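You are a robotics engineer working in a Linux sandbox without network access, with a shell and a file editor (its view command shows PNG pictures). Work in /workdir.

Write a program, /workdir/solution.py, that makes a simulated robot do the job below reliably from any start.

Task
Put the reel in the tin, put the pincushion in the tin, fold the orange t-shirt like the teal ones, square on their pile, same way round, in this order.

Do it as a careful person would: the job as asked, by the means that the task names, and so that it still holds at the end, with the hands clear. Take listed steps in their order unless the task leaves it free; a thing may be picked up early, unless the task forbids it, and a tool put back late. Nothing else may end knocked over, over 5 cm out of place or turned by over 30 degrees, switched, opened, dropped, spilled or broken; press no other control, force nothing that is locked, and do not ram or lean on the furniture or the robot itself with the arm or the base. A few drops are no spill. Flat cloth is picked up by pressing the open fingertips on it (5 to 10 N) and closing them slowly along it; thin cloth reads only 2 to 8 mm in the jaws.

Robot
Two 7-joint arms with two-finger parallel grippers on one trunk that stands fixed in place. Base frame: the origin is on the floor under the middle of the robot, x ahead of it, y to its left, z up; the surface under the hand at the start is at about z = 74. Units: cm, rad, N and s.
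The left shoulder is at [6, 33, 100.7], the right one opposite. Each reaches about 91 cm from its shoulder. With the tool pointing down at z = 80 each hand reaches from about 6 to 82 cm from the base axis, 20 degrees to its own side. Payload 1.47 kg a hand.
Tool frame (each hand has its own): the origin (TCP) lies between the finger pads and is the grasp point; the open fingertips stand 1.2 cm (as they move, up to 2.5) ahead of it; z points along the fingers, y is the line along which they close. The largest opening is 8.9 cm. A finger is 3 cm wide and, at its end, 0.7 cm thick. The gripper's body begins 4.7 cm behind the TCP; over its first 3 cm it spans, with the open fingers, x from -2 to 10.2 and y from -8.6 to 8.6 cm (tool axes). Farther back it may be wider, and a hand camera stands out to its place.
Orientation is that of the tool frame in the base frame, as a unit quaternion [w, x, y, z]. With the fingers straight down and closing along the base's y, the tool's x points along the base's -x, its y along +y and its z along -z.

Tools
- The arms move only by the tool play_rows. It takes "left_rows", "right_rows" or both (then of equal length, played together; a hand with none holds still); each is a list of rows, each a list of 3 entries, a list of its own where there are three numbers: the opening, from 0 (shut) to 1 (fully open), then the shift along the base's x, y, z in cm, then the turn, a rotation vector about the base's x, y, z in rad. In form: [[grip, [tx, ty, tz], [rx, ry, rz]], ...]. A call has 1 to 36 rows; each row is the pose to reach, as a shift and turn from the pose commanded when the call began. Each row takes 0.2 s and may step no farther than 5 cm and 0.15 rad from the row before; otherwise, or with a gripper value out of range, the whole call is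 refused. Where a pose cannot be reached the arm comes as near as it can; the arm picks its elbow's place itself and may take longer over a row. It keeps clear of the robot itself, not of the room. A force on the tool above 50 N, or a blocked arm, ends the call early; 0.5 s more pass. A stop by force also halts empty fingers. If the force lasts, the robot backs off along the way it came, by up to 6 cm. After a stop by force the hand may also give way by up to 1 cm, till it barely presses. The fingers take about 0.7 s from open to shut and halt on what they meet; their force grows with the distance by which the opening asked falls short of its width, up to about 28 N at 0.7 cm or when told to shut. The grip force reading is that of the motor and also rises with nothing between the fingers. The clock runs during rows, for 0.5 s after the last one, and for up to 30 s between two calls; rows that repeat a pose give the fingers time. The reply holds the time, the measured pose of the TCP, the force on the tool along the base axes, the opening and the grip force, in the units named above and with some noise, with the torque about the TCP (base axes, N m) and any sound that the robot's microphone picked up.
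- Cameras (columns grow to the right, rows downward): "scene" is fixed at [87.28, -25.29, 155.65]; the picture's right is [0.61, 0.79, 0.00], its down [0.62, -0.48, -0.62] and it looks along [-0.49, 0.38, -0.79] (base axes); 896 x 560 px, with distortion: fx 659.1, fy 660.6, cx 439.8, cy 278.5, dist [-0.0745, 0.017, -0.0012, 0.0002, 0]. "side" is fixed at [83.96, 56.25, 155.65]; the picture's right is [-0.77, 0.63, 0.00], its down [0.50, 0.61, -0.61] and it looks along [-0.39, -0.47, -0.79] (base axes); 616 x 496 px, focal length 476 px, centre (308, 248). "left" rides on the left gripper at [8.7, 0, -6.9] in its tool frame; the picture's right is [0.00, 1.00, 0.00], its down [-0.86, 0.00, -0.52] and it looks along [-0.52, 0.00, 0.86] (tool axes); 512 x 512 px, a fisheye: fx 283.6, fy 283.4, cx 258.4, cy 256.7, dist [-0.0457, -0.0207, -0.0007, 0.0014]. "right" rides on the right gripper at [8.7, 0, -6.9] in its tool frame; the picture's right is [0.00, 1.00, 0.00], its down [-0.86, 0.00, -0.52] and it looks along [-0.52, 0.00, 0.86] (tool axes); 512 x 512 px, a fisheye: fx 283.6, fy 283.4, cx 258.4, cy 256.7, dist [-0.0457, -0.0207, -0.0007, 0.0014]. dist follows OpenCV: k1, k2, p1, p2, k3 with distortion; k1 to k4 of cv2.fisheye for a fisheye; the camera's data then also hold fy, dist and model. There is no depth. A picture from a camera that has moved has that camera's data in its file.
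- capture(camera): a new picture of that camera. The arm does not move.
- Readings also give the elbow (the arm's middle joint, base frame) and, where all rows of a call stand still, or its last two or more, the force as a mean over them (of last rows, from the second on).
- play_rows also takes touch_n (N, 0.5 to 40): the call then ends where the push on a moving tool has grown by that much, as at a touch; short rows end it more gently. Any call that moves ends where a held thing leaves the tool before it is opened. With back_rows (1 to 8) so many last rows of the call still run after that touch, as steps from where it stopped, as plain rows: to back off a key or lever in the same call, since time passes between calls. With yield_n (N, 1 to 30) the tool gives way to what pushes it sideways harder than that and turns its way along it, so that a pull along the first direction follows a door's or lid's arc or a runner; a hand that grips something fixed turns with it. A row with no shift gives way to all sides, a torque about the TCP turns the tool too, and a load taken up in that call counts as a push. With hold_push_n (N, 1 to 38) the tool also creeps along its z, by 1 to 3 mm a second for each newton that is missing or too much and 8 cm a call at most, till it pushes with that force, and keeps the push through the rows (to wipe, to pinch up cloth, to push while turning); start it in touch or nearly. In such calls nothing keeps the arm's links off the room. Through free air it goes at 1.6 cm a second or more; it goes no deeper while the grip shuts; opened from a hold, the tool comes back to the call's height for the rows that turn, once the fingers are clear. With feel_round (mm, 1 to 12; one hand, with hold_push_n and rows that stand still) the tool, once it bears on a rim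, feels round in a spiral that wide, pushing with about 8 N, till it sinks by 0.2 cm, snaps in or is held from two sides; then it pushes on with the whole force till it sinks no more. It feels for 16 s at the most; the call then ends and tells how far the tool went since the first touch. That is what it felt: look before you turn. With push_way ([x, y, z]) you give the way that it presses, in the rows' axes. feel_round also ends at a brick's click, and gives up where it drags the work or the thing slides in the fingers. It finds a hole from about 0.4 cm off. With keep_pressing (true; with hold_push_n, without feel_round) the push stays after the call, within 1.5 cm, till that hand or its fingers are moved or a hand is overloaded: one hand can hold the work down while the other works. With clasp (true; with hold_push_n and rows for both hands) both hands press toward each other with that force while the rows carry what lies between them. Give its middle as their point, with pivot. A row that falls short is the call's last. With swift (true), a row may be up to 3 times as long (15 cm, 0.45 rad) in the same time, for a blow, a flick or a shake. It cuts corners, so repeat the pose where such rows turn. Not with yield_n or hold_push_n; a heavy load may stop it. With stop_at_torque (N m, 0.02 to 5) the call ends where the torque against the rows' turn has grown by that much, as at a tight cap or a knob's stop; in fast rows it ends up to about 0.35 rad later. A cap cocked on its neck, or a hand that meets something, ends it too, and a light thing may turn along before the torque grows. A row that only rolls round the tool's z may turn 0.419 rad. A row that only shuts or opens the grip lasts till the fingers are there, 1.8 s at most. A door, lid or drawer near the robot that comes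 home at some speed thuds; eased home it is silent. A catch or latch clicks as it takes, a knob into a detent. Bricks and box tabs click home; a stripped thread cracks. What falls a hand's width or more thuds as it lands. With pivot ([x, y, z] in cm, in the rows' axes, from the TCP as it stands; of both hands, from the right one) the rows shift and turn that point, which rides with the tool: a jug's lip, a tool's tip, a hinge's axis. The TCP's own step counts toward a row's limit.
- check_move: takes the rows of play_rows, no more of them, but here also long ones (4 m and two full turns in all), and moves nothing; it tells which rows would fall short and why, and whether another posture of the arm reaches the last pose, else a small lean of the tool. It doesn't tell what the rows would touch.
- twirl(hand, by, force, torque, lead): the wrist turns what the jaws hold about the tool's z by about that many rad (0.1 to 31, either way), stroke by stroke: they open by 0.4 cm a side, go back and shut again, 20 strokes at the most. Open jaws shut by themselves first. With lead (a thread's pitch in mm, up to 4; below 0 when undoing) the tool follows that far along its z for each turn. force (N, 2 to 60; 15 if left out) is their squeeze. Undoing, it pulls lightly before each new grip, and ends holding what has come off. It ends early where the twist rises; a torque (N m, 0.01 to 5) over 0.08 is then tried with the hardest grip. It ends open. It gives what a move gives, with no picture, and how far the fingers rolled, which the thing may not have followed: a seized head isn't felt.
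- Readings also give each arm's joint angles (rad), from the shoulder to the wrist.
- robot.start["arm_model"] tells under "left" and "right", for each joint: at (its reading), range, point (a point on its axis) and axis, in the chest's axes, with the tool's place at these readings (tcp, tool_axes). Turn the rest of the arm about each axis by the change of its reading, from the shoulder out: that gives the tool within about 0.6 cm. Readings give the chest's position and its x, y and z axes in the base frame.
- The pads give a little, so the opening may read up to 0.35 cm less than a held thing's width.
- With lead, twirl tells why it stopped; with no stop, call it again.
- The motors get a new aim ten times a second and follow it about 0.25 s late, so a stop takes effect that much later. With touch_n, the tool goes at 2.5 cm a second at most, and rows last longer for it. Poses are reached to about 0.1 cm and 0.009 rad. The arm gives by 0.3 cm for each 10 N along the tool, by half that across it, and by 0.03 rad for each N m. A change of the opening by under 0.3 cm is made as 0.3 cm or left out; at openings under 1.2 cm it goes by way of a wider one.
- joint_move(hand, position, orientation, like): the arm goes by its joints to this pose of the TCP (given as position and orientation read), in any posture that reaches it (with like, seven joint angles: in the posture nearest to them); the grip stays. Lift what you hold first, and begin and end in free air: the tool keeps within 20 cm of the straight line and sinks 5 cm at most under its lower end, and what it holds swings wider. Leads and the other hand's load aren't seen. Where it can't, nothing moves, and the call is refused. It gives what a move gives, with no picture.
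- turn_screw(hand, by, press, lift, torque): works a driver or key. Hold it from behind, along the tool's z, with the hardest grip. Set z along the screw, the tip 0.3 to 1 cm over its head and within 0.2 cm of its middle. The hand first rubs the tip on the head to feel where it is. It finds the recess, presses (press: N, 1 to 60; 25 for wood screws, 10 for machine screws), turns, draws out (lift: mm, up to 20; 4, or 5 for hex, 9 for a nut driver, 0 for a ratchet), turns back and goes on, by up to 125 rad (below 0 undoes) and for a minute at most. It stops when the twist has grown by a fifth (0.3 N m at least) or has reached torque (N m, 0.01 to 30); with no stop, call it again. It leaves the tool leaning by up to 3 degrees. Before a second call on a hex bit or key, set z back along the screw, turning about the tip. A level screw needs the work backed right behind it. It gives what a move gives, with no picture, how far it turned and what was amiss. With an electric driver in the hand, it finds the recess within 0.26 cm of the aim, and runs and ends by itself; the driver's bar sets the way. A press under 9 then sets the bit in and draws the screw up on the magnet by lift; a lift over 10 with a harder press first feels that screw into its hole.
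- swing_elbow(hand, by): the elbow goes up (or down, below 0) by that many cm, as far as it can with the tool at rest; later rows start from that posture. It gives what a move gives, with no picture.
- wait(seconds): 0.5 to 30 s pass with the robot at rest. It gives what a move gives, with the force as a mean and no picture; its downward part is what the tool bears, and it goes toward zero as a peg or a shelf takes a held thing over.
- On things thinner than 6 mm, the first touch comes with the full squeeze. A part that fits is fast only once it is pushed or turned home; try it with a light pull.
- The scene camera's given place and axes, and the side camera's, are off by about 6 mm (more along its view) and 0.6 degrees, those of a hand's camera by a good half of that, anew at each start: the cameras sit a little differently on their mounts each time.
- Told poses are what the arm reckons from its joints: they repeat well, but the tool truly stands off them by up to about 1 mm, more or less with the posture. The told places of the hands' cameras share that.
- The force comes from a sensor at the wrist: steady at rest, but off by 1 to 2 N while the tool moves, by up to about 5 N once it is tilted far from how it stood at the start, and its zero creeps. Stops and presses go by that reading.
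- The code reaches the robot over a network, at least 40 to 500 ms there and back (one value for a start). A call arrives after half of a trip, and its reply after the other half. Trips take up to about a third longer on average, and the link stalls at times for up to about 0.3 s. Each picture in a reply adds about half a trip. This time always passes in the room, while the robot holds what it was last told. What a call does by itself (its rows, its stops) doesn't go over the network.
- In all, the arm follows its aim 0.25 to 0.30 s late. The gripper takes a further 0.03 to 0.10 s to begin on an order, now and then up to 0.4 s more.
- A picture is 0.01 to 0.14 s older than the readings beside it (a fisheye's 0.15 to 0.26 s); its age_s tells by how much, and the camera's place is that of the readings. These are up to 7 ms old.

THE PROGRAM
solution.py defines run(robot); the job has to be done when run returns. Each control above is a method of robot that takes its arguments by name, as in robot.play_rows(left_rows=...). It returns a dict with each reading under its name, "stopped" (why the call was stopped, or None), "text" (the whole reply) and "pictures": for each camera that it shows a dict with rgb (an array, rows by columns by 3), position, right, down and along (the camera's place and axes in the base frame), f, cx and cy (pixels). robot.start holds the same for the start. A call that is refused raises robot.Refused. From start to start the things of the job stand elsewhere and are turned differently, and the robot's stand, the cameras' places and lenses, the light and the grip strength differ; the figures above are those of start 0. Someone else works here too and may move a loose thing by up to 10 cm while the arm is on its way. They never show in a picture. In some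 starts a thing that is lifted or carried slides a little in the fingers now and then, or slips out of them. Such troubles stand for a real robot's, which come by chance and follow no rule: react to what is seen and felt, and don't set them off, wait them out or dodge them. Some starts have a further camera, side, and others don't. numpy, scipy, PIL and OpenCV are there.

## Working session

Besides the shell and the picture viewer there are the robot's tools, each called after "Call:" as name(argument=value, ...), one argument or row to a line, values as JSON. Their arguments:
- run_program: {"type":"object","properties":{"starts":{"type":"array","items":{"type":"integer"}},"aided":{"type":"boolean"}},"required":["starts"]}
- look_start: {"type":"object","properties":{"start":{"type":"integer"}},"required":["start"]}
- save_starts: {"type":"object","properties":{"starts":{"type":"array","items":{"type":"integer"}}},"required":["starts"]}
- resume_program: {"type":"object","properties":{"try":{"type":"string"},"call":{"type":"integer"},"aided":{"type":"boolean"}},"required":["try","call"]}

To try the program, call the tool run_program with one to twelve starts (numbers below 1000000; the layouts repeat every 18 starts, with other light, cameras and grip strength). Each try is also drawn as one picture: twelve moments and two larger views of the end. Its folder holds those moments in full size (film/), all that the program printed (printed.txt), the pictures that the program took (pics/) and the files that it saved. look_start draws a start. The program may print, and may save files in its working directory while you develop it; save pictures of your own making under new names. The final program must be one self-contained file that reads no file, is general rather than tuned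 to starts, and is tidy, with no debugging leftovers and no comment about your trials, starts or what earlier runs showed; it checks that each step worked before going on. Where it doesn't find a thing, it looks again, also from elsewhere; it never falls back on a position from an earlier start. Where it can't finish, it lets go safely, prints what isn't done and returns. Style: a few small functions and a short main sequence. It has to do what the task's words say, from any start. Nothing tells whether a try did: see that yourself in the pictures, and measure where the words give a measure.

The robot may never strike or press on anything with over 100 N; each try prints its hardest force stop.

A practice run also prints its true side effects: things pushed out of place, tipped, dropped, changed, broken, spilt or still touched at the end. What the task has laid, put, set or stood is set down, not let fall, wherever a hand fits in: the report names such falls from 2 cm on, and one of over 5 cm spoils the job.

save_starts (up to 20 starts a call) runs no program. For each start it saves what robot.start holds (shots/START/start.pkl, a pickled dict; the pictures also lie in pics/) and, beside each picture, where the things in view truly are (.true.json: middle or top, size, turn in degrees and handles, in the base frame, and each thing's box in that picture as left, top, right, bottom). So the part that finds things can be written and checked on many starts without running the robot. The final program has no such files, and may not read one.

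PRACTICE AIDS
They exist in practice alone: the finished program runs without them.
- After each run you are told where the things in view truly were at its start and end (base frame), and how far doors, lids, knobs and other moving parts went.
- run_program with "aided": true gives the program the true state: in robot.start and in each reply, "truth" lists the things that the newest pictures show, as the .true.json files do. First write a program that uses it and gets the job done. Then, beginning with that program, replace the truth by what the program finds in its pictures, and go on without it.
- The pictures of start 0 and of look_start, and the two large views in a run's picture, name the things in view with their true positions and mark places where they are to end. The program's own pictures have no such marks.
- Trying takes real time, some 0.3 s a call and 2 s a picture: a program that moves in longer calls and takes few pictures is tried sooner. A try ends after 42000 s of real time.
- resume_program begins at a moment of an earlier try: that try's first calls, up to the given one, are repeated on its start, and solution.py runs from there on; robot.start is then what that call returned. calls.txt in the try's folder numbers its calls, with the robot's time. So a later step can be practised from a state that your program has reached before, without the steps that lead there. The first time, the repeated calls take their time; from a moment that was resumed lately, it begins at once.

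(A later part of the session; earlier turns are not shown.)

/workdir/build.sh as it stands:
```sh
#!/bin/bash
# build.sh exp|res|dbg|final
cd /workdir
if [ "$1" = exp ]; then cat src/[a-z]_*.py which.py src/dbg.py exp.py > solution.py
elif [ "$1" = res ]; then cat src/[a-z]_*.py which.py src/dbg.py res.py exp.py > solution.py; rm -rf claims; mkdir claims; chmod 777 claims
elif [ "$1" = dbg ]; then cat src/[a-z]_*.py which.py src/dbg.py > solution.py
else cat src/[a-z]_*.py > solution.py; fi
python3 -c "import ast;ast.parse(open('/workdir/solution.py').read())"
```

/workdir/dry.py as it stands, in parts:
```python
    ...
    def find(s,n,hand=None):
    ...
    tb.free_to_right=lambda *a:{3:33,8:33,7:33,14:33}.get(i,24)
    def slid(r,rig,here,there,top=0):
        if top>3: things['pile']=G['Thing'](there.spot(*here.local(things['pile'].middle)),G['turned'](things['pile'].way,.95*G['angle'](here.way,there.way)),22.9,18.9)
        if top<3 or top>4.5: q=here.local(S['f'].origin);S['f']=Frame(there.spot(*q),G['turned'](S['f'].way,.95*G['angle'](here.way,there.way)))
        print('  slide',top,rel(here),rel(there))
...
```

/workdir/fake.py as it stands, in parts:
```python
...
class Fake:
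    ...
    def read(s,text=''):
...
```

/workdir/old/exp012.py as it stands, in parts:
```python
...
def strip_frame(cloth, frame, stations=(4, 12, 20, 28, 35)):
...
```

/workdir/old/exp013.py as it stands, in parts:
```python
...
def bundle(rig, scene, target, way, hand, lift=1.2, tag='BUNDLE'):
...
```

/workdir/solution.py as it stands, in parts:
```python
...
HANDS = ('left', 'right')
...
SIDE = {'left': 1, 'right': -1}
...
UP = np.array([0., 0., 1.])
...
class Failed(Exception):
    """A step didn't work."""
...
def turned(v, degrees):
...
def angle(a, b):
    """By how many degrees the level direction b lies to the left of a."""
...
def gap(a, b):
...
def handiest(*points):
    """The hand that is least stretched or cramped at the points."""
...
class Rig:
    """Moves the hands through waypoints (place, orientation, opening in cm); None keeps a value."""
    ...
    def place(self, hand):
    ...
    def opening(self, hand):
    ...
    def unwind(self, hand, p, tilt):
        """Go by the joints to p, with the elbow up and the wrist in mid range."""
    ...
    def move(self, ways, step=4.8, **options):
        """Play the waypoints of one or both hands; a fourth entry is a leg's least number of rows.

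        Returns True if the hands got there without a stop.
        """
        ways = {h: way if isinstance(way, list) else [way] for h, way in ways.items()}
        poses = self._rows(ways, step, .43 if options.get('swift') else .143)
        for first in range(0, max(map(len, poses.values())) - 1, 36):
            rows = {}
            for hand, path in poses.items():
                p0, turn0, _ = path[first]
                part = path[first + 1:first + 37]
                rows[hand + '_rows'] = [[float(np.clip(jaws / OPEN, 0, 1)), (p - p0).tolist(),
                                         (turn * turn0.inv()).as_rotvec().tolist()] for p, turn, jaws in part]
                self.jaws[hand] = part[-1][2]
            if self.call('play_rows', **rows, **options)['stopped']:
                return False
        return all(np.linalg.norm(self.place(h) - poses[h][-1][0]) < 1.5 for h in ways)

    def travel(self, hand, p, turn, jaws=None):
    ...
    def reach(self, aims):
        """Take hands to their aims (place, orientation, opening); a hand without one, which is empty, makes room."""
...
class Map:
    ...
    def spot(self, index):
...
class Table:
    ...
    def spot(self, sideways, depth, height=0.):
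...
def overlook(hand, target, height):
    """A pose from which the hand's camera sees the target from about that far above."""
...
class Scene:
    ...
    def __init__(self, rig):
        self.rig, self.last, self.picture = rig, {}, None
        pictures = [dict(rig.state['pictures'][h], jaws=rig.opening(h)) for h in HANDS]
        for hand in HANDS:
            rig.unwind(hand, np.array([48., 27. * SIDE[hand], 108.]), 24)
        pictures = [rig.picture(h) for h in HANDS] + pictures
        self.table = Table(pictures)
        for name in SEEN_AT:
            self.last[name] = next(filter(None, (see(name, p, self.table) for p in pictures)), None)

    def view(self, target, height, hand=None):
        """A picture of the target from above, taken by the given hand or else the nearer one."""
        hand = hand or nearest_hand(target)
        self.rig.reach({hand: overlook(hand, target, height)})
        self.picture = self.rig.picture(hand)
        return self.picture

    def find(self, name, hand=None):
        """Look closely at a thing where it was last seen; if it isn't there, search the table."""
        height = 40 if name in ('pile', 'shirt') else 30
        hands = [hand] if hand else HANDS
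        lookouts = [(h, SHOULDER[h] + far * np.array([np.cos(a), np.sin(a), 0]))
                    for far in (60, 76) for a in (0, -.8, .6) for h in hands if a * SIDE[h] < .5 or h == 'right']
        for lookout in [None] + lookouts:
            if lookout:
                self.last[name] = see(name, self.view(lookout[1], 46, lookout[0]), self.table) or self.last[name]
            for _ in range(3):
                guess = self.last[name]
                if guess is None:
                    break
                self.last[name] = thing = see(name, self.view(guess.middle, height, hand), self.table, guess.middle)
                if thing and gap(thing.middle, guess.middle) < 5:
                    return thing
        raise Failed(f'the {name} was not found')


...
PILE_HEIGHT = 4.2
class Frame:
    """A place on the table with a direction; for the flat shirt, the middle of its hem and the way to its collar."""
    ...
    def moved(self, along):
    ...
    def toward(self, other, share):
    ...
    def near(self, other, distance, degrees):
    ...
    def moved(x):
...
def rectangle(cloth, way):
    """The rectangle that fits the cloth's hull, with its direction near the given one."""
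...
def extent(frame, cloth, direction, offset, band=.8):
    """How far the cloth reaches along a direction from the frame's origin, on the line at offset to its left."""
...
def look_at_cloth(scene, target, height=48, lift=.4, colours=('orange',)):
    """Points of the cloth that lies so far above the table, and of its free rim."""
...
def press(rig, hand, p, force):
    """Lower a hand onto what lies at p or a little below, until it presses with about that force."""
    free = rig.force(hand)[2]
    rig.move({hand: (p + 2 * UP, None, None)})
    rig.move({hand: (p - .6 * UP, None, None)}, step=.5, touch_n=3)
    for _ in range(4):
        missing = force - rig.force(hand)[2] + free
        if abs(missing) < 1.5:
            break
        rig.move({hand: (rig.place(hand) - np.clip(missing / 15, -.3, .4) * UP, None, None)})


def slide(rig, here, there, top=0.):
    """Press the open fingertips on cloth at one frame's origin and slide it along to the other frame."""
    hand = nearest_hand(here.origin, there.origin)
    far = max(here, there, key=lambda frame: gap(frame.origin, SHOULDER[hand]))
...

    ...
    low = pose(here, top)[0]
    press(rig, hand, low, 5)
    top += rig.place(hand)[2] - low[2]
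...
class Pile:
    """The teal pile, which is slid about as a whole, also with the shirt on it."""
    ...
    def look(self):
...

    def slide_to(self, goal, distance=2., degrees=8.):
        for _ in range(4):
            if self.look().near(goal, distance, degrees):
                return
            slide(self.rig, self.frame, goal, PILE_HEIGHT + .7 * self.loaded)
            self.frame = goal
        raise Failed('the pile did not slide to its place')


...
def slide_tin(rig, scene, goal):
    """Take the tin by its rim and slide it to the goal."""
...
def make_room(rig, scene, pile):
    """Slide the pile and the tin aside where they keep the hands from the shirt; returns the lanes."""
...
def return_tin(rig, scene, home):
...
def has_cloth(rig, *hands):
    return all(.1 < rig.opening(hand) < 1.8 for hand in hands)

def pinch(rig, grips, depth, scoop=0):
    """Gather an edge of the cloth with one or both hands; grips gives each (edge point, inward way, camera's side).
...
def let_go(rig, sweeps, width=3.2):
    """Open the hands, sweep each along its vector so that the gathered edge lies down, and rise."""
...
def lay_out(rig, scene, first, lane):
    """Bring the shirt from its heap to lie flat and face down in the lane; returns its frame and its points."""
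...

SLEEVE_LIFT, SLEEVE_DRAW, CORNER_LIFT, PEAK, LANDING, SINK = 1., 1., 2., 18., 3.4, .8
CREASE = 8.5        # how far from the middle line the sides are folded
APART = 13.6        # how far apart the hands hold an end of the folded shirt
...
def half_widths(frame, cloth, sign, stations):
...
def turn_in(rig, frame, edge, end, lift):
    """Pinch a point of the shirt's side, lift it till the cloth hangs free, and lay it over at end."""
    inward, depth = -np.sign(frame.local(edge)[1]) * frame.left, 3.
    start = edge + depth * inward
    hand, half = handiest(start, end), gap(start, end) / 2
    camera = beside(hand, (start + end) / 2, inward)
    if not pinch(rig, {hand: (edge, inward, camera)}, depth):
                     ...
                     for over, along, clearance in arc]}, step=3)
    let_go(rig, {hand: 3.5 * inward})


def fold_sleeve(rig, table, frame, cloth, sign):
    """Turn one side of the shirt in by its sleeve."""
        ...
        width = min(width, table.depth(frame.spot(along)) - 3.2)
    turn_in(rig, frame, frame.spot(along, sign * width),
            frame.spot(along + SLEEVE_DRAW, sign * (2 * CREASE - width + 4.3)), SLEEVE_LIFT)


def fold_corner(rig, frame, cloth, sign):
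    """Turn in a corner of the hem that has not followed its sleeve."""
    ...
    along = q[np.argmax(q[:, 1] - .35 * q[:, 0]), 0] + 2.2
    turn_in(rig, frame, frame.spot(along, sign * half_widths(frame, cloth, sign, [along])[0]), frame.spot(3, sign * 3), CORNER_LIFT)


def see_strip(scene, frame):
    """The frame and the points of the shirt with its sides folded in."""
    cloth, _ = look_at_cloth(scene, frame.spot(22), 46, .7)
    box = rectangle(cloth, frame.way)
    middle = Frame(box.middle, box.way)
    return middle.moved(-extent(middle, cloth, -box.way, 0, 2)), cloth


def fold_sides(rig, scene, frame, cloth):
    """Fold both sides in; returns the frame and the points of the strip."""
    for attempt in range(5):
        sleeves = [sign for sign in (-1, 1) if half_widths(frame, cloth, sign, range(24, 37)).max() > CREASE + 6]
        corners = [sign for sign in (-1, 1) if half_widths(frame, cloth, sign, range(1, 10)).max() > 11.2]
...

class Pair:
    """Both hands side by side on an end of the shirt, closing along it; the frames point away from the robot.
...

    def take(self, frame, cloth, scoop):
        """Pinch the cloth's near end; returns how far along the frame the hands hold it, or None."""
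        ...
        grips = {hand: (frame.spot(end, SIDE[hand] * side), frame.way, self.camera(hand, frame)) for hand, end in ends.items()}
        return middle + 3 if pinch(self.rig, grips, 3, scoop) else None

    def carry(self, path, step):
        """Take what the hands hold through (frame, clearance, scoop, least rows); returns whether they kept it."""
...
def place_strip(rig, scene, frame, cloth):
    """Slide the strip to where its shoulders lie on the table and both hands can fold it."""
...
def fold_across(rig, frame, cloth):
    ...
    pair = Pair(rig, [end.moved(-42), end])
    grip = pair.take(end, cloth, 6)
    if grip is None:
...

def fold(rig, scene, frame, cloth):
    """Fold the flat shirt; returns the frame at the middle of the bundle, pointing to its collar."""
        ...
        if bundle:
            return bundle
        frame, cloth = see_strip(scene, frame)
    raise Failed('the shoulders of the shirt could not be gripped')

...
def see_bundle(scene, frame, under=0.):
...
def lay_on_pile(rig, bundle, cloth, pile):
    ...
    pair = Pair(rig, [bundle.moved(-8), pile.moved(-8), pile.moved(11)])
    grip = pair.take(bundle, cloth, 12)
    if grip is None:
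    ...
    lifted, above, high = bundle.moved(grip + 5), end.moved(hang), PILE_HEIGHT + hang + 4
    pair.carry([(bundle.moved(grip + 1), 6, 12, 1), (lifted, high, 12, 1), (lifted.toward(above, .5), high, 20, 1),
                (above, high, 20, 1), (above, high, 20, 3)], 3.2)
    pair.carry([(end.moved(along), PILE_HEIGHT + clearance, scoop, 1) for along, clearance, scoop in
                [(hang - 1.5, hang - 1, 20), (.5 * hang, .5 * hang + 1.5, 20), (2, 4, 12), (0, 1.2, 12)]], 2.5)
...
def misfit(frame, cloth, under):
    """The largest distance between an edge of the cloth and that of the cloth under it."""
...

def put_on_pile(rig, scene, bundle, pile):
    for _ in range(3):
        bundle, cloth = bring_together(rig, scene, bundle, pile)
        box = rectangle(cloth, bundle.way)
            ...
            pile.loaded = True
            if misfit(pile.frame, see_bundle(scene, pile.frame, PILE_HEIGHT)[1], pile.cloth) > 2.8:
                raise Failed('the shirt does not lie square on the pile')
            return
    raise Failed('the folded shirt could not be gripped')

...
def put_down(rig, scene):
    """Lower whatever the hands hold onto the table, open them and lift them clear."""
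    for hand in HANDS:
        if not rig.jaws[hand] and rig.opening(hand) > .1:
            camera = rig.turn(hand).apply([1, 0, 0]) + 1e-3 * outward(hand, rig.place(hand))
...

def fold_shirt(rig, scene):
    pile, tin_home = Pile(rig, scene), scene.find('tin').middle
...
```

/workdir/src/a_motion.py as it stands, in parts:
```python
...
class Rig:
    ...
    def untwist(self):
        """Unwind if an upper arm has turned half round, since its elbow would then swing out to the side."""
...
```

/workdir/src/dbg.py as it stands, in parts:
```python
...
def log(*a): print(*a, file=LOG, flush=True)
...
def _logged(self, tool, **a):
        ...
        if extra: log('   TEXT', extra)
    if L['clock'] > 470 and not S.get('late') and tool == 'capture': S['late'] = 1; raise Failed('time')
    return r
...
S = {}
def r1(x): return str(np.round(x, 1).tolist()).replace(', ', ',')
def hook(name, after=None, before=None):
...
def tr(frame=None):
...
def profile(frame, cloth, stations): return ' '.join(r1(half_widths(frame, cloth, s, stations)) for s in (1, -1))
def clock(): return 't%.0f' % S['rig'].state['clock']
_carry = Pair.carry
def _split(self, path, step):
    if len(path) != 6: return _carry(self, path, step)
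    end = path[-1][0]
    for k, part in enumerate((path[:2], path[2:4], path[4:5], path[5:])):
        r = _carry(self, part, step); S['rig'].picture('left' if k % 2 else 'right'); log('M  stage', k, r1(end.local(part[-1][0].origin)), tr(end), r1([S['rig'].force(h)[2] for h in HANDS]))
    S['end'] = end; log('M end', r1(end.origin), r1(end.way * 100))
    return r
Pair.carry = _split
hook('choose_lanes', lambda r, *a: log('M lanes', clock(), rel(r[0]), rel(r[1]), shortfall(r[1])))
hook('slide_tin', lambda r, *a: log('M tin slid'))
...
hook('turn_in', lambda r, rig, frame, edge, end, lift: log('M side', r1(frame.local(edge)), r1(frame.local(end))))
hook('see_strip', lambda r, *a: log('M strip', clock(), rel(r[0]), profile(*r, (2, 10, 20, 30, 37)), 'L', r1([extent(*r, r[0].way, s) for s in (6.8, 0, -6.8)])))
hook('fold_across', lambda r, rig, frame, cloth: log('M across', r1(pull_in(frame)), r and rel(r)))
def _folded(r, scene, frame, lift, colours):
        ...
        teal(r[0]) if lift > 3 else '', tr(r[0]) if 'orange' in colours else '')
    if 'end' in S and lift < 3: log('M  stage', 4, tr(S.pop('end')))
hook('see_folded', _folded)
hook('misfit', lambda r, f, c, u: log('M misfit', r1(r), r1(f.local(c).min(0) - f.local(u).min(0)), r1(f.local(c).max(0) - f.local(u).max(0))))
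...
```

```bash
cd /workdir; python3 - <<'E'
import re
def sub(f,a,b):
    s=open(f).read(); assert s.count(a)==1,(f,a,s.count(a)); open(f,'w').write(s.replace(a,b))
A,B,D,E_,F,G,Z=['src/'+n+'.py' for n in 'a_motion c_tin d_shape e_air f_fold g_pile z_main'.split()]
sub(B,'''        for hand in HANDS:
            rig.unwind(hand, np.array([48., 27. * SIDE[hand], 108.]), 24)
''','''        rig.unwind()
''')
sub(B,'''        self.rig.reach({hand: overlook(hand, target, height)})
''','''        aim = {hand: overlook(hand, target, height)}
        if not self.rig.reach(aim):
            self.rig.reach(aim)
''')

# sliding
sub(D,'''    for _ in range(4):
        missing = force''','''    for _ in range(6):
        missing = force''')
sub(D,'def slide(rig, here, there, top=0.):','def slide(rig, here, there, top=0., force=5.):')
sub(D,'press(rig, hand, low, 5)','press(rig, hand, low, force)')
sub(D,'''    def slide_to(self, goal, distance=2., degrees=8.):
        for _ in range(4):
            if self.look().near(goal, distance, degrees):
                return
            slide(self.rig, self.frame, goal, PILE_HEIGHT + .7 * self.loaded)
            self.frame = goal
        raise Failed('the pile did not slide to its place')
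''','''    def slide_to(self, goal, distance, degrees):
        """Returns whether the pile got so near the goal; a firm press keeps its layers from slipping on each other."""
        for _ in range(3):
            if self.look().near(goal, distance, degrees):
                return True
            slide(self.rig, self.frame, goal, PILE_HEIGHT + .7 * self.loaded, 12 if self.loaded else 7)
            self.frame = goal
        return self.look().near(goal, distance, degrees)

    def go_home(self):
        """Slide the pile back, sparing it the last few degrees of the turn; returns whether it got there."""
        spared = np.clip(angle(self.home.way, self.frame.way), -6, 6)
        return self.slide_to(Frame(self.home.origin, turned(self.home.way, spared)), 2.8, 14)
''')
sub(D,'''    for _ in range(4):
        if gap(scene.find('tin').middle, home) < 1.5:
            return
        slide_tin(rig, scene, home)
    raise Failed('the tin is not back in its place')''','''    """Returns whether the tin is back in its place."""
    for _ in range(4):
        if gap(scene.find('tin').middle, home) < 1.5:
            return True
        slide_tin(rig, scene, home)
    return False''')
sub(E_,'.1 < rig.opening(hand) < 1.8','.06 < rig.opening(hand) < 1.8')

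# folding
sub(F,'''SLEEVE_LIFT, SLEEVE_DRAW, CORNER_LIFT, PEAK, LANDING, SINK = 1., 1., 2., 18., 3.4, .8
CREASE = 8.5 ''','''SHOULDER_GRIP = 3.
CREASE = 8.3 ''')
sub(F,'''    """Pinch a point of the shirt's side, lift it till the cloth hangs free, and lay it over at end."""''',
'''    """Pinch a point of the shirt's side, lift it till the cloth hangs free and lay it over at end; False if missed."""''')
sub(F,'''    hand, half = handiest(start, end), gap(start, end) / 2
''','''    hand, half = handiest(start, start + .3 * (end - start)), gap(start, end) / 2
''')
sub(F,'''depth):
        return
''','''depth):
        return False
''')
sub(F,'''    let_go(rig, {hand: 3.5 * inward})
''','''    let_go(rig, {hand: 3.5 * inward})
    return True
''')
sub(F,'''    turn_in(rig, frame, frame.spot(along, sign * width),
            frame.spot(along + SLEEVE_DRAW, sign * (2 * CREASE - width + 4.3)), SLEEVE_LIFT)
''','''    return turn_in(rig, frame, frame.spot(along, sign * width), frame.spot(along, sign * (2 * CREASE - width + 4.3)), 0)
''')
sub(F,'''    turn_in(rig, frame, frame.spot(along, sign * half_widths(frame, cloth, sign, [along])[0]), frame.spot(3, sign * 3), CORNER_LIFT)
''','''    width = half_widths(frame, cloth, sign, [along])[0]
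    end = frame.spot(min(along, 3), sign * np.clip(17.2 - width, 3, 5))
    return turn_in(rig, frame, frame.spot(along, sign * width), end, 2)
''')
s=open(F).read()
a=s.index('    for attempt in range(5):\n        sleeves'); b=s.index('class Pair')
s=s[:a]+'''    folds = {-1: 0, 1: 0}
    for _ in range(9):
        sleeves = [sign for sign in folds if half_widths(frame, cloth, sign, range(24, 37)).max() > CREASE + 6]
        corners = [sign for sign in folds if half_widths(frame, cloth, sign, range(1, 10)).max() > 11.2 and folds[sign] < 2]
        if not sleeves and not corners:
            return strip_frame(frame, cloth), cloth
        for sign in sleeves or corners:
            if not (fold_sleeve(rig, scene.table, frame, cloth, sign) if sleeves else fold_corner(rig, frame, cloth, sign)):
                break
            folds[sign] += not sleeves
        cloth = see_strip(scene, frame)[1]
    raise Failed('the sides of the shirt are not folded in')


'''+s[b:]
open(F,'w').write(s)
sub(F,'''def see_strip(scene, frame):
    """The frame and the points of the shirt with its sides folded in."""
    cloth, _ = look_at_cloth(scene, frame.spot(22), 46, .7)
    box = rectangle(cloth, frame.way)
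    middle = Frame(box.middle, box.way)
    return middle.moved(-extent(middle, cloth, -box.way, 0, 2)), cloth
''','''def strip_frame(frame, cloth):
    """The frame of the shirt with its sides folded in, which lies about at the given frame."""
    box = rectangle(cloth, frame.way)
    middle = Frame(box.middle, box.way)
    return middle.moved(-extent(middle, cloth, -box.way, 0, 2))


def see_strip(scene, frame):
    cloth, _ = look_at_cloth(scene, frame.spot(22), 46, .7)
    return strip_frame(frame, cloth), cloth
''')
sub(F,'def take(self, frame, cloth, scoop):','def take(self, frame, cloth, depth, scoop):')
sub(F,'return middle + 3 if pinch(self.rig, grips, 3, scoop) else None','return middle + depth if pinch(self.rig, grips, depth, scoop) else None')
sub(F,'''    def carry(self, path, step):''','''    def carry(self, path, step=3.2):''')
s=open(F).read()
a=s.index('    grip = pair.take(end, cloth, 6)'); b=s.index('def fold(rig')
s=s[:a]+'''    grip = pair.take(end, cloth, SHOULDER_GRIP, 6)
    if grip is None:
        return None
    back = grip - pull
    legs = [[(grip, 2), (back, 3)], [(.8 * back, 10.8), (.5 * back, 18)], [(.22 * back, 12.4)], [(0, 3.4)]]
    if not all(pair.carry([(end.moved(along), clearance, 0, 1) for along, clearance in leg]) for leg in legs):
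        return None
    let_go(rig, dict.fromkeys(HANDS, 4 * end.way - .8 * UP))
    return end.moved(-8)


'''+s[b:]
open(F,'w').write(s)
sub(F,'''    for _ in range(3):
        frame, cloth = place_strip(rig, scene, frame, cloth)
''','''    for _ in range(4):
        box = rectangle(cloth, frame.way)
        if box.length < 37 or box.width > 25:
            raise Failed('the sides of the shirt did not stay folded in')
        frame, cloth = place_strip(rig, scene, frame, cloth)
''')
sub(F,'''            return bundle
        frame, cloth''','''            return bundle
        put_down(rig, scene)
        frame, cloth''')

sub(G,'pair.take(bundle, cloth, 12)','pair.take(bundle, cloth, 3, 12)')
sub(G,'''    pair.carry([(bundle.moved(grip + 1), 6, 12, 1), (lifted, high, 12, 1), (lifted.toward(above, .5), high, 20, 1),
                (above, high, 20, 1), (above, high, 20, 3)], 3.2)
''','''    if not pair.carry([(bundle.moved(grip + 1), 6, 12, 1), (lifted, high, 12, 1), (lifted.toward(above, .5), high, 20, 1),
                       (above, high, 20, 1), (above, high, 20, 3)]):
        return False
''')
sub(G,'''            if misfit(pile.frame, see_bundle(scene, pile.frame, PILE_HEIGHT)[1], pile.cloth) > 2.8:
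                raise Failed('the shirt does not lie square on the pile')
            return
''','''            return misfit(pile.frame, see_bundle(scene, pile.frame, PILE_HEIGHT)[1], pile.cloth) < 2.8
        put_down(rig, scene)
''')
sub(G,'''def put_on_pile(rig, scene, bundle, pile):
    for _ in range(3):''','''def put_on_pile(rig, scene, bundle, pile):
    """Returns whether the shirt came to lie square on the pile."""
    for _ in range(4):''')
sub(Z,'not rig.jaws[hand] and rig.opening(hand) > .1','not rig.jaws[hand] and rig.opening(hand) > .06')
s=open(Z).read()
a=s.index('def fold_shirt'); b=s.index('def run')
s=s[:a]+'''def fold_onto(rig, scene, pile):
    """Fold the shirt onto the pile, starting afresh once if it gets away; returns whether it lies square."""
    for tries_left in (1, 0):
        try:
            frame, cloth = lay_out(rig, scene, *make_room(rig, scene, pile))
            return put_on_pile(rig, scene, fold(rig, scene, frame, cloth), pile)
        except Failed:
            if pile.loaded or not tries_left:
                raise
            put_down(rig, scene)
            pile.go_home()


def fold_shirt(rig, scene):
    """Fold the shirt onto the pile, and slide back what was moved for it."""
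    pile, tin_home = Pile(rig, scene), scene.find('tin').middle
    try:
        square = fold_onto(rig, scene, pile)
    finally:
        put_down(rig, scene)
        back = pile.go_home(), return_tin(rig, scene, tin_home)
    stack = rectangle(pile.cloth, pile.frame.way)
    if not square or stack.length > 25.4 or stack.width > 21.4:
        raise Failed('the shirt does not lie square on the pile')
    if not all(back):
        raise Failed('the pile or the tin is not back in its place')


'''+s[b:]
open(Z,'w').write(s)

# dbg
s=open('src/dbg.py').read()
a=s.index('_carry = Pair.carry'); b=s.index("hook('choose_lanes'")
s=s[:a]+'''_carry = Pair.carry
def _split(self, path, step=3.2):
    r = _carry(self, path, step)
    if len(path) < 3: log('M  leg', r, [S['rig'].opening(h) for h in HANDS])
    return r
Pair.carry = _split
_unwind = Rig.unwind
def _unw(self): log('M unwind', clock()); _unwind(self); log('M unwound', clock(), [r1(self.state[h + '_joint angles']) for h in HANDS])
Rig.unwind = _unw
'''+s[b:]
s=s.replace("    if 'end' in S and lift < 3: log('M  stage', 4, tr(S.pop('end')))\n","")
s=s.replace("profile(*r, (2, 10, 20, 30, 37)), 'L', r1([extent(*r, r[0].way, s) for s in (6.8, 0, -6.8)])))","profile(*r, (2, 10, 20, 30, 37)), 'L', r1([extent(*r, r[0].way, s) for s in (6.8, 0, -6.8)]), tr(r[0]) or ''))")
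s=s.replace("L['clock'] > 470 and not S.get('late') and tool == 'capture': S['late'] = 1; raise Failed('time')","L['clock'] > LIMIT and tool == 'capture': log('M time'); raise SystemExit")
a=s.index('VAR = {')
s=s[:a]+'''LIMIT = 540
_run = run
def run(robot):
    global SHOULDER_GRIP, OVERLAP
    v = int(round(robot.start['left_position'][0] * 100 + robot.start['pictures']['scene']['f'] * 10)) % 2
    SHOULDER_GRIP, OVERLAP = [(3., 2.5), (3.8, 1.9)][v]; log('M var', SHOULDER_GRIP)
    try: _run(robot)
    except SystemExit: print('time')
'''
open('src/dbg.py','w').write(s)
E
sed -i 's/ which.py src\/dbg.py > solution.py/ src\/dbg.py > solution.py/' build.sh; ./build.sh dbg; sed -i 's/def slid(r,rig,here,there,top=0):/def slid(r,rig,here,there,top=0,force=5):/' dry.py; (python3 dry.py 0 1 2 3 4 5 6 7 8 > /tmp/a.txt 2>&1 &  D=b python3 dry.py 9 10 11 12 13 14 15 16 17 > /tmp/b.txt 2>&1; wait); cat /tmp/a.txt /tmp/b.txt | grep -v -E 'arms 1 L5 R3|slide|lanes|  tin ' | cut -c1-170
```

```text
== 0
  across (s-2 d49 a-180) pull 14 (s-2 d30 a0)
  lay (s-2 d30 a0) (s-25 d21 a11) space 2.7 radii [63, 83, 71]
  t 193
    #99 play_ 15 ['carry:1341', '_split:1594']  ['!! left q3 0.1 q4 1.28 q5 0.2 q6 0.6 q7 2.7']
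    #100 play_ 5 ['let_go:1025', 'lay_on_pile:1454']  ['!! left q3 0.1 q4 1.30 q5 0.1 q6 0.8 q7 2.7']
== 1
  across (s-1 d49 a180) pull 14 (s-1 d30 a-0)
  lay (s-1 d30 a-0) (s-25 d22 a10) space 2.7 radii [63, 83, 71]
  t 188
    #99 play_ 15 ['carry:1341', '_split:1594']  ['!! left q3 0.1 q4 1.31 q5 0.2 q6 0.6 q7 2.7']
    #100 play_ 5 ['let_go:1025', 'lay_on_pile:1454']  ['!! left q3 0.1 q4 1.33 q5 0.1 q6 0.8 q7 2.7']
== 2
  across (s43 d28 a-103) pull 22 (s17 d22 a77)
  lay (s20 d15 a65) (s-9 d13 a48) space 1.9 radii [72, 84, 78]
  t 247
== 3
  across (s13 d49 a180) pull 20 (s13 d23 a-0)
  lay (s14 d23 a-0) (s-18 d27 a12) space 10.8 radii [65, 83, 70]
  t 214
== 4
  across (s48 d25 a-104) pull 22 (s20 d18 a76)
  lay (s26 d11 a85) (s-2 d12 a57) space 2.1 radii [74, 84, 79]
  t 246
== 5
  across (s10 d49 a178) pull 22 (s11 d22 a-2)
  lay (s11 d22 a-2) (s-14 d25 a17) space 3.0 radii [66, 83, 71]
  t 214
== 6
  across (s-5 d49 a180) pull 16 (s-5 d28 a-0)
  lay (s-4 d28 a-1) (s-27 d19 a7) space 2.6 radii [64, 83, 71]
  t 210
    #106 play_ 15 ['carry:1341', '_split:1594']  ['!! left q3 0.1 q4 1.30 q5 0.2 q6 0.6 q7 2.7']
    #107 play_ 5 ['let_go:1025', 'lay_on_pile:1454']  ['!! left q3 0.0 q4 1.32 q5 0.2 q6 0.8 q7 2.7']
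== 7
  across (s1 d49 a-180) pull 14 (s1 d29 a0)
  lay (s1 d29 a0) (s-27 d18 a6) space 8.3 radii [63, 83, 71]
  t 220
== 8
  across (s12 d49 a180) pull 22 (s12 d21 a-0)
  lay (s12 d21 a-0) (s-18 d22 a13) space 9.5 radii [67, 83, 71]
  t 215
== 9
  across (s-7 d49 a-180) pull 16 (s-7 d27 a0)
  lay (s-7 d27 a0) (s-31 d13 a4) space 5.0 radii [64, 83, 71]
  t 213
    #105 play_ 15 ['carry:1341', '_split:1594']  ['!! left q3 0.1 q4 1.30 q5 0.3 q6 0.6 q7 2.7']
    #106 play_ 5 ['let_go:1025', 'lay_on_pile:1454']  ['!! left q3 0.1 q4 1.32 q5 0.1 q6 0.8 q7 2.7']
== 10
  across (s6 d50 a178) pull 22 (s6 d22 a-2)
  lay (s7 d22 a-1) (s-23 d17 a10) space 8.4 radii [64, 83, 71]
  t 218
== 11
  across (s44 d28 a-101) pull 22 (s17 d22 a79)
  lay (s20 d16 a64) (s-9 d13 a46) space 2.2 radii [71, 84, 77]
  t 246
== 12
  across (s3 d49 a-180) pull 15 (s3 d28 a0)
  lay (s3 d28 a0) (s-22 d23 a12) space 4.1 radii [64, 83, 71]
  t 205
    #100 play_ 5 ['let_go:1025', 'lay_on_pile:1454']  ['!! left q3 0.1 q4 1.34 q5 0.1 q6 0.8 q7 2.7']
== 13
  across (s10 d49 a180) pull 18 (s10 d25 a-0)
  lay (s10 d25 a-0) (s-27 d19 a10) space 15.8 radii [65, 82, 71]
  t 166
    #86 play_ 15 ['carry:1341', '_split:1594']  ['!! left q3 0.1 q4 1.31 q5 0.2 q6 0.7 q7 2.7']
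    #87 play_ 5 ['let_go:1025', 'lay_on_pile:1454']  ['!! left q3 0.1 q4 1.33 q5 0.1 q6 0.8 q7 2.7']
== 14
  across (s12 d49 a180) pull 19 (s13 d24 a-0)
  lay (s13 d24 a-0) (s-21 d24 a10) space 12.3 radii [65, 83, 70]
  t 212
== 15
  across (s10 d49 a178) pull 22 (s11 d22 a-2)
  lay (s11 d22 a-2) (s-24 d16 a9) space 13.9 radii [66, 83, 70]
  t 212
== 16
  across (s-5 d49 a180) pull 16 (s-5 d28 a-0)
  lay (s-5 d28 a-0) (s-28 d18 a6) space 2.9 radii [64, 83, 71]
  t 214
    #105 play_ 15 ['carry:1341', '_split:1594']  ['!! left q3 0.1 q4 1.29 q5 0.2 q6 0.6 q7 2.7']
    #106 play_ 5 ['let_go:1025', 'lay_on_pile:1454']  ['!! left q3 0.0 q4 1.32 q5 0.2 q6 0.8 q7 2.7']
== 17
  across (s6 d49 a180) pull 16 (s6 d27 a-0)
  lay (s6 d27 a0) (s-27 d18 a5) space 13.1 radii [64, 83, 71]
  t 218
```

```bash
cd /workdir; cp -r src old/src018
```

```text
(no output)
```

Call:
run_program(
  starts=[44,46,48,49,50,53,40,42,45,52,41,38],
  aided=true,
)

```text
start 44: the program ran to its end; ended at 418 s after 189 calls; force stops 0; side effects: none; picture: runs/018_start44/film.png
truly, at the start (base frame, cm): reel middle [61.9, 41.8, 75.5], turned -68.0 degrees; mending tin top [60.4, 58.0, 74.4], turned 94.0 degrees; pincushion middle [57.5, 9.3, 75.6], turned 101.0 degrees; orange t-shirt middle [78.4, 22.1, 76.6], its own corners (two of the hem, then the upper outer ends) [[80.3, 22.2, 74.1], [74.9, 26.2, 74.1], [71.5, 28.7, 74.5], [87.3, 17.8, 74.1]], the middle of its top edge [73.9, 32.7, 74.1], 24% lying open; folded teal t-shirt middle [76.4, -2.6, 77.1], turned -56.0 degrees; tin middle [60.4, 58.0, 75.7], turned 94.0 degrees; folded teal t-shirt middle [77.6, -3.0, 75.0], turned -58.0 degrees
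truly, at the end (base frame, cm): reel middle [58.0, 57.6, 75.9], turned -86.0 degrees; mending tin top [60.5, 58.1, 74.4], turned 94.0 degrees; pincushion middle [63.4, 58.1, 76.0], turned 128.0 degrees; orange t-shirt middle [75.5, -3.8, 79.3], its own corners (two of the hem, then the upper outer ends) [[80.8, 1.0, 78.5], [81.8, -2.2, 79.0], [80.8, 1.1, 78.8], [82.6, -5.8, 79.7]], the middle of its top edge [84.3, 3.6, 78.3], 29% lying open

start 46: the program ran to its end; ended at 342 s after 198 calls; force stops 0; side effects: none; picture: runs/018_start46/film.png
truly, at the start (base frame, cm): reel middle [56.6, 22.7, 75.5], turned 9.0 degrees; mending tin top [65.3, 52.8, 74.4], turned -82.0 degrees; pincushion middle [55.7, 4.4, 75.6], turned -2.0 degrees; orange t-shirt middle [72.2, 21.5, 76.6], its own corners (two of the hem, then the upper outer ends) [[74.1, 21.1, 74.1], [69.7, 26.2, 74.1], [66.9, 29.3, 74.5], [80.0, 15.4, 74.1]], the middle of its top edge [70.1, 32.7, 74.1], 24% lying open; tin middle [65.3, 52.8, 75.7], turned -82.0 degrees
truly, at the end (base frame, cm): reel middle [62.4, 52.4, 75.9], turned 98.0 degrees; mending tin top [65.3, 52.9, 74.4], turned -82.0 degrees; pincushion middle [68.4, 53.3, 76.0], turned 35.0 degrees; orange t-shirt middle [73.4, -21.6, 79.4], its own corners (two of the hem, then the upper outer ends) [[79.7, -20.2, 79.1], [79.9, -25.1, 78.9], [80.2, -25.3, 79.0], [70.9, -16.6, 79.3]], the middle of its top edge [82.5, -20.9, 78.3], 28% lying open

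start 48: the program ran to its end; ended at 400 s after 188 calls; force stops 0; side effects: none; picture: runs/018_start48/film.png
truly, at the start (base frame, cm): reel middle [52.4, 11.5, 75.5], turned -138.0 degrees; mending tin top [59.9, 36.0, 74.4], turned 161.0 degrees; pincushion middle [48.2, -12.5, 75.6], turned -113.0 degrees; orange t-shirt middle [69.4, -0.4, 76.6], its own corners (two of the hem, then the upper outer ends) [[71.2, -0.7, 74.1], [66.9, 4.4, 74.1], [64.2, 7.6, 74.5], [77.1, -6.6, 74.1]], the middle of its top edge [67.5, 11.0, 74.1], 24% lying open; tin middle [59.9, 36.0, 75.7], turned 161.0 degrees; folded teal t-shirt middle [75.6, -31.1, 77.1], turned -62.0 degrees
truly, at the end (base frame, cm): reel middle [59.1, 33.6, 75.9], turned 161.0 degrees; mending tin top [60.2, 36.2, 74.4], turned 161.0 degrees; pincushion middle [61.4, 39.2, 76.0], turned 5.0 degrees; orange t-shirt middle [74.0, -31.0, 79.5], its own corners (two of the hem, then the upper outer ends) [[82.4, -26.9, 79.0], [84.4, -31.7, 78.4], [76.1, -33.6, 79.2], [72.5, -27.4, 79.1]], the middle of its top edge [83.7, -26.9, 78.3], 29% lying open

start 49: the program ran to its end; ended at 313 s after 161 calls; force stops 0; side effects: none; picture: runs/018_start49/film.png
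truly, at the start (base frame, cm): reel middle [55.3, 42.9, 75.5], turned 60.0 degrees; mending tin top [60.5, 57.1, 74.4], turned 89.0 degrees; pincushion middle [71.6, -5.7, 75.6], turned -59.0 degrees; orange t-shirt middle [71.5, 18.8, 76.6], its own corners (two of the hem, then the upper outer ends) [[73.1, 17.7, 74.1], [71.0, 24.1, 74.1], [69.6, 28.1, 74.5], [76.4, 10.2, 74.1]], the middle of its top edge [73.9, 30.0, 74.1], 23% lying open; folded teal t-shirt middle [61.0, -26.1, 77.1], turned -79.0 degrees; folded teal t-shirt middle [62.3, -26.1, 75.0], turned -82.0 degrees
truly, at the end (base frame, cm): reel middle [57.9, 56.8, 75.9], turned -92.0 degrees; mending tin top [60.6, 57.1, 74.4], turned 89.0 degrees; pincushion middle [63.7, 56.9, 76.0], turned -34.0 degrees; orange t-shirt middle [59.5, -25.5, 79.6], its own corners (two of the hem, then the upper outer ends) [[66.8, -20.9, 79.6], [67.6, -25.2, 79.1], [64.5, -23.1, 79.1], [57.4, -25.1, 78.6]], the middle of its top edge [69.6, -23.1, 78.3], 28% lying open

start 50: the program ran to its end; ended at 341 s after 189 calls; force stops 0; side effects: none; picture: runs/018_start50/film.png
truly, at the start (base frame, cm): reel middle [56.3, 28.4, 75.5], turned 145.0 degrees; mending tin top [60.6, 50.6, 74.4], turned 23.0 degrees; pincushion middle [47.6, 16.8, 75.6], turned 133.0 degrees; orange t-shirt middle [69.1, 22.1, 76.6], its own corners (two of the hem, then the upper outer ends) [[70.8, 21.2, 74.1], [68.2, 27.4, 74.1], [66.5, 31.2, 74.5], [74.7, 13.9, 74.1]], the middle of its top edge [70.6, 33.5, 74.1], 24% lying open; folded teal t-shirt middle [71.0, -4.2, 77.1], turned -86.0 degrees; folded teal t-shirt middle [72.4, -4.7, 75.0], turned -89.0 degrees; tin middle [60.6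, 50.6, 75.7], turned 23.0 degrees
truly, at the end (base frame, cm): reel middle [62.3, 48.6, 75.9], turned -66.0 degrees; mending tin top [60.6, 50.6, 74.4], turned 23.0 degrees; pincushion middle [59.8, 54.2, 76.0], turned 88.0 degrees; orange t-shirt middle [69.7, -5.1, 79.3], its own corners (two of the hem, then the upper outer ends) [[75.5, 0.3, 79.0], [75.6, -5.0, 79.4], [75.2, -2.0, 78.8], [74.5, -10.9, 80.1]], the middle of its top edge [81.5, -2.5, 78.3], 30% lying open

start 53: the program ran to its end; ended at 352 s after 189 calls; force stops 0; side effects: none; picture: runs/018_start53/film.png
truly, at the start (base frame, cm): reel middle [55.5, 31.0, 75.5], turned 11.0 degrees; mending tin top [69.6, 31.7, 74.4], turned -152.0 degrees; pincushion middle [57.5, -3.4, 75.6], turned 98.0 degrees; orange t-shirt middle [68.3, 4.2, 76.6], its own corners (two of the hem, then the upper outer ends) [[70.1, 3.7, 74.1], [66.4, 9.2, 74.1], [64.0, 12.7, 74.5], [75.3, -2.8, 74.1]], the middle of its top edge [67.7, 15.7, 74.1], 24% lying open; tin middle [69.6, 31.7, 75.7], turned -152.0 degrees
truly, at the end (base frame, cm): reel middle [70.2, 35.2, 75.9], turned 28.0 degrees; mending tin top [70.4, 32.1, 74.4], turned -152.0 degrees; pincushion middle [72.1, 29.8, 76.0], turned 15.0 degrees; orange t-shirt middle [63.6, -30.0, 79.3], its own corners (two of the hem, then the upper outer ends) [[70.2, -26.0, 79.1], [68.4, -29.2, 79.0], [70.3, -28.8, 78.7], [69.7, -33.8, 79.8]], the middle of its top edge [75.0, -27.4, 78.5], 30% lying open

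start 40: the program ran to its end; ended at 410 s after 224 calls; force stops 0; side effects: none; picture: runs/018_start40/film.png
truly, at the start (base frame, cm): reel middle [71.8, -35.7, 75.5], turned 11.0 degrees; mending tin top [74.6, -16.7, 74.4], turned -87.0 degrees; pincushion middle [41.1, -47.3, 75.6], turned 77.0 degrees; orange t-shirt middle [57.5, -54.3, 76.6], its own corners (two of the hem, then the upper outer ends) [[58.1, -56.2, 74.1], [60.6, -50.0, 74.1], [62.1, -46.0, 74.5], [55.6, -64.1, 74.1]], the middle of its top edge [66.7, -47.4, 74.1], 24% lying open; tin middle [74.6, -16.7, 75.7], turned -87.0 degrees
truly, at the end (base frame, cm): reel middle [72.0, -13.9, 75.9], turned 94.0 degrees; mending tin top [75.1, -15.6, 74.4], turned -87.0 degrees; pincushion middle [78.1, -15.6, 76.0], turned 102.0 degrees; orange t-shirt middle [47.0, -77.8, 79.8], its own corners (two of the hem, then the upper outer ends) [[55.6, -82.4, 80.8], [44.5, -87.4, 78.3], [50.0, -84.3, 78.4], [52.8, -73.1, 78.3]], the middle of its top edge [55.6, -85.2, 80.3], 24% lying open

start 42: the program ran to its end; ended at 388 s after 201 calls; force stops 0; side effects: none; picture: runs/018_start42/film.png
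truly, at the start (base frame, cm): reel middle [56.4, 30.9, 75.5], turned 159.0 degrees; mending tin top [53.6, 16.2, 74.4], turned -92.0 degrees; pincushion middle [60.6, -36.5, 75.6], turned -68.0 degrees; orange t-shirt middle [68.4, -8.5, 76.6], its own corners (two of the hem, then the upper outer ends) [[70.0, -9.5, 74.1], [67.8, -3.2, 74.1], [66.5, 0.8, 74.5], [73.3, -17.1, 74.1]], the middle of its top edge [70.8, 2.7, 74.1], 24% lying open; tin middle [53.6, 16.2, 75.7], turned -92.0 degrees
truly, at the end (base frame, cm): reel middle [49.5, 14.0, 75.9], turned 90.0 degrees; mending tin top [53.4, 16.6, 74.4], turned -90.0 degrees; pincushion middle [55.2, 14.0, 76.0], turned -42.0 degrees; orange t-shirt middle [77.5, -36.0, 79.5], its own corners (two of the hem, then the upper outer ends) [[86.1, -32.8, 78.3], [85.4, -38.8, 78.4], [77.4, -39.8, 79.4], [79.0, -36.3, 79.8]], the middle of its top edge [87.9, -35.8, 78.4], 28% lying open

start 45: the program ran to its end; ended at 341 s after 177 calls; force stops 0; side effects: none; picture: runs/018_start45/film.png
truly, at the start (base frame, cm): reel middle [56.4, 5.2, 75.5], turned -156.0 degrees; mending tin top [76.8, 24.8, 74.4], turned -76.0 degrees; pincushion middle [50.7, -24.4, 75.6], turned -67.0 degrees; orange t-shirt middle [69.3, -17.7, 76.6], its own corners (two of the hem, then the upper outer ends) [[71.1, -18.0, 74.1], [66.8, -12.9, 74.1], [64.0, -9.7, 74.5], [77.1, -23.8, 74.1]], the middle of its top edge [67.3, -6.3, 74.1], 24% lying open; folded teal t-shirt middle [64.1, -42.3, 77.1], turned -66.0 degrees; folded teal t-shirt middle [65.4, -42.7, 75.0], turned -68.0 degrees
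truly, at the end (base frame, cm): reel middle [73.9, 23.9, 75.9], turned -76.0 degrees; mending tin top [76.8, 24.8, 74.4], turned -76.0 degrees; pincushion middle [79.9, 25.3, 76.0], turned 1.0 degrees; orange t-shirt middle [62.9, -42.4, 79.3], its own corners (two of the hem, then the upper outer ends) [[68.5, -34.1, 79.4], [71.5, -43.1, 78.8], [65.7, -39.8, 78.8], [68.5, -43.8, 80.0]], the middle of its top edge [74.0, -39.6, 78.3], 31% lying open

start 52: the program ran to its end; ended at 382 s after 185 calls; force stops 0; side effects: none; picture: runs/018_start52/film.png
truly, at the start (base frame, cm): reel middle [55.1, 12.6, 75.5], turned -108.0 degrees; mending tin top [65.4, 29.3, 74.4], turned -125.0 degrees; pincushion middle [56.0, -23.0, 75.6], turned 177.0 degrees; orange t-shirt middle [70.6, -17.8, 76.6], its own corners (two of the hem, then the upper outer ends) [[72.5, -18.0, 74.1], [67.7, -13.3, 74.1], [64.7, -10.3, 74.5], [78.9, -23.2, 74.1]], the middle of its top edge [67.7, -6.6, 74.1], 24% lying open; tin middle [65.4, 29.3, 75.7], turned -125.0 degrees
truly, at the end (base frame, cm): reel middle [63.1, 31.3, 75.9], turned 55.0 degrees; mending tin top [65.5, 29.3, 74.4], turned -125.0 degrees; pincushion middle [67.9, 27.8, 76.0], turned -170.0 degrees; orange t-shirt middle [75.8, -37.1, 79.5], its own corners (two of the hem, then the upper outer ends) [[85.7, -34.6, 79.1], [84.2, -38.7, 78.8], [75.2, -43.3, 79.5], [76.3, -40.8, 80.1]], the middle of its top edge [85.5, -38.5, 78.3], 26% lying open

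start 41: the program ran to its end; ended at 390 s after 185 calls; force stops 0; side effects: none; picture: runs/018_start41/film.png
truly, at the start (base frame, cm): reel middle [56.3, 12.7, 75.5], turned 171.0 degrees; mending tin top [69.9, 34.1, 74.4], turned -158.0 degrees; pincushion middle [60.6, -5.0, 75.6], turned 107.0 degrees; orange t-shirt middle [75.4, 12.3, 76.6], its own corners (two of the hem, then the upper outer ends) [[77.3, 12.4, 74.1], [71.9, 16.3, 74.1], [68.4, 18.8, 74.5], [84.4, 8.2, 74.1]], the middle of its top edge [70.8, 22.9, 74.1], 24% lying open; tin middle [69.9, 34.1, 75.7], turned -158.0 degrees
truly, at the end (base frame, cm): reel middle [71.7, 31.8, 75.9], turned 22.0 degrees; mending tin top [70.3, 34.4, 74.4], turned -158.0 degrees; pincushion middle [69.3, 37.5, 76.0], turned 76.0 degrees; orange t-shirt middle [79.5, -21.2, 79.3], its own corners (two of the hem, then the upper outer ends) [[84.1, -16.4, 79.1], [85.3, -21.8, 79.0], [86.7, -20.1, 78.2], [82.2, -20.2, 79.5]], the middle of its top edge [90.9, -16.6, 78.4], 31% lying open

start 38: the program ran to its end; ended at 416 s after 216 calls; force stops 0; side effects: none; picture: runs/018_start38/film.png
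truly, at the start (base frame, cm): reel middle [61.8, -15.5, 75.5], turned -164.0 degrees; mending tin top [76.4, -19.0, 74.4], turned 63.0 degrees; pincushion middle [43.1, -32.5, 75.6], turned 130.0 degrees; orange t-shirt middle [60.2, -41.2, 76.6], its own corners (two of the hem, then the upper outer ends) [[60.9, -43.0, 74.1], [62.6, -36.5, 74.1], [63.7, -32.4, 74.5], [59.7, -51.1, 74.1]], the middle of its top edge [68.3, -33.0, 74.1], 24% lying open; folded teal t-shirt middle [43.5, -75.6, 77.1], turned -165.0 degrees; tin middle [76.4, -19.0, 75.7], turned 63.0 degrees; folded teal t-shirt middle [43.1, -76.3, 75.0], turned -168.0 degrees
truly, at the end (base frame, cm): reel middle [74.9, -15.6, 75.9], turned 63.0 degrees; mending tin top [76.8, -18.5, 74.4], turned 62.0 degrees; pincushion middle [79.4, -19.4, 76.0], turned 102.0 degrees; orange t-shirt middle [44.1, -74.0, 79.5], its own corners (two of the hem, then the upper outer ends) [[49.6, -81.2, 79.2], [43.3, -83.2, 79.0], [44.8, -80.3, 78.7], [48.4, -68.8, 79.0]], the middle of its top edge [50.4, -81.6, 78.3], 28% lying open
```

```bash
cd /workdir; for s in 44 46 48 49 50 53 40 42 45 52 41 38; do echo == $s $(cat runs/018_start$s/printed.txt) $(grep -E 'M var|M misfit|M unwind|grip False|leg False' runs/018_start$s/log.txt | cut -c2-); done; python3 post.py 018; Z=top K=4 python3 st2.py view/a.png 018 1 17 .09 'see_folded' 44 46 48 49 50 53 40 42 45 52 41 38
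```

```text
== 44 var 3.8 unwind t0 unwind t370 misfit 0.8 [-0.5,-0.5] [0.4,0.8]
== 46 var 3.0 unwind t0 misfit 0.6 [0.4,0.6] [-0.3,-0.1]
== 48 var 3.0 unwind t0 unwind t297 misfit 2.2 [0.2,-2.2] [0.0,1.6]
== 49 var 3.0 unwind t0 unwind t245 misfit 1.2 [-0.4,-0.8] [1.2,1.0]
== 50 var 3.0 unwind t0 unwind t259 misfit 1.4 [-1.4,-1.4] [1.1,1.0]
== 53 var 3.8 unwind t0 unwind t260 misfit 2.0 [-1.4,-0.7] [1.5,2.0]
== 40 var 3.8 unwind t0 misfit 0.9 [-0.8,0.9] [0.6,-0.4] unwind t362
== 42 var 3.0 unwind t0 misfit 2.2 [0.0,-2.2] [0.4,0.7]
== 45 var 3.8 unwind t0 misfit 1.9 [-0.9,-1.9] [1.1,1.3]
== 52 var 3.0 unwind t0 misfit 0.7 [-0.1,-0.7] [-0.4,0.7]
== 41 var 3.8 unwind t0 misfit 2.0 [-1.4,-2.0] [1.1,0.9]
== 38 var 3.0 unwind t0 unwind t363 misfit 1.0 [-0.8,-1.0] [0.7,0.6]
018_start38 left elbow max 34.0
    OFF #119 ['look_at_cloth:803', 'see_strip:1294'] R[59.7,-37.8,112.0] e=-28.0 q=[1.0,0.3,-1.3,1.5,0.3,1.4,-0.2]
    ok  #121 ['pinch:1005', 'turn_in:1256'] R[66.9,-17.1,81.3] e=-19.0 q=[0.8,0.8,-0.7,1.4,0.6,1.1,-0.9]
    OFF #176 ['pinch:1005', 'take:1337'] L[47.5,-26.1,82.0] e=7.0 q=[-1.6,-0.9,2.4,1.4,0.7,0.6,-0.6]
    ok  #184 ['unwind:254', '_unw:1599'] L[48.0,27.0,108.0] e=34.0 q=[0.1,-0.5,0.0,2.3,0.0,0.9,0.0]
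018_start40 left elbow max 53.0
    OFF #190 ['look_at_cloth:803', 'see_folded:816'] L[37.0,36.0,120.0] e=53.0 q=[-1.7,0.9,2.4,1.7,-0.6,2.1,0.7]
    ok  #193 ['unwind:254', '_unw:1599'] L[48.0,27.0,108.0] e=34.0 q=[0.1,-0.5,0.0,2.3,0.0,0.9,-0.0]
018_start41 left elbow max 41.0
018_start42 left elbow max 43.0
018_start44 left elbow max 44.0
    OFF #155 ['pinch:1005', 'take:1337'] R[61.4,-7.0,82.1] e=-11.0 q=[-1.9,-0.9,2.1,1.8,1.1,0.9,1.0]
    ok  #164 ['unwind:254', '_unw:1599'] R[48.0,-27.1,108.0] e=-34.0 q=[0.1,-0.5,0.0,2.3,0.0,0.9,0.0]
018_start45 left elbow max 41.0
018_start46 left elbow max 44.0
018_start48 left elbow max 42.0
    OFF #130 ['look_at_cloth:803', 'see_folded:816'] R[37.0,-43.9,120.1] e=-50.0 q=[-2.0,0.8,2.4,1.7,-0.5,2.0,0.6]
    ok  #134 ['unwind:254', '_unw:1599'] R[48.0,-27.0,108.0] e=-34.0 q=[0.1,-0.5,0.0,2.3,0.0,0.9,-0.0]
018_start49 left elbow max 41.0
    OFF #114 ['pinch:1005', 'take:1337'] R[47.2,3.3,81.8] e=-14.0 q=[-1.6,-0.6,2.2,2.0,0.8,0.7,1.7]
    ok  #125 ['unwind:254', '_unw:1599'] R[48.0,-27.0,108.0] e=-34.0 q=[0.1,-0.5,0.0,2.3,0.0,0.9,0.0]
018_start50 left elbow max 40.0
    OFF #130 ['pinch:1005', 'take:1337'] R[47.3,2.9,81.8] e=-14.0 q=[-1.6,-0.6,2.2,2.0,0.8,0.7,1.8]
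    ok  #141 ['unwind:254', '_unw:1599'] R[48.1,-27.0,108.0] e=-34.0 q=[0.1,-0.5,0.0,2.3,0.0,0.9,-0.0]
018_start52 left elbow max 41.0
018_start53 left elbow max 44.0
    OFF #123 ['pinch:1005', 'take:1337'] R[48.7,-0.9,81.8] e=-11.0 q=[-1.4,-0.8,1.9,2.0,1.0,0.9,1.5]
    ok  #134 ['unwind:254', '_unw:1599'] R[48.0,-27.0,108.0] e=-34.0 q=[0.1,-0.5,0.0,2.3,0.0,0.9,-0.0]
```

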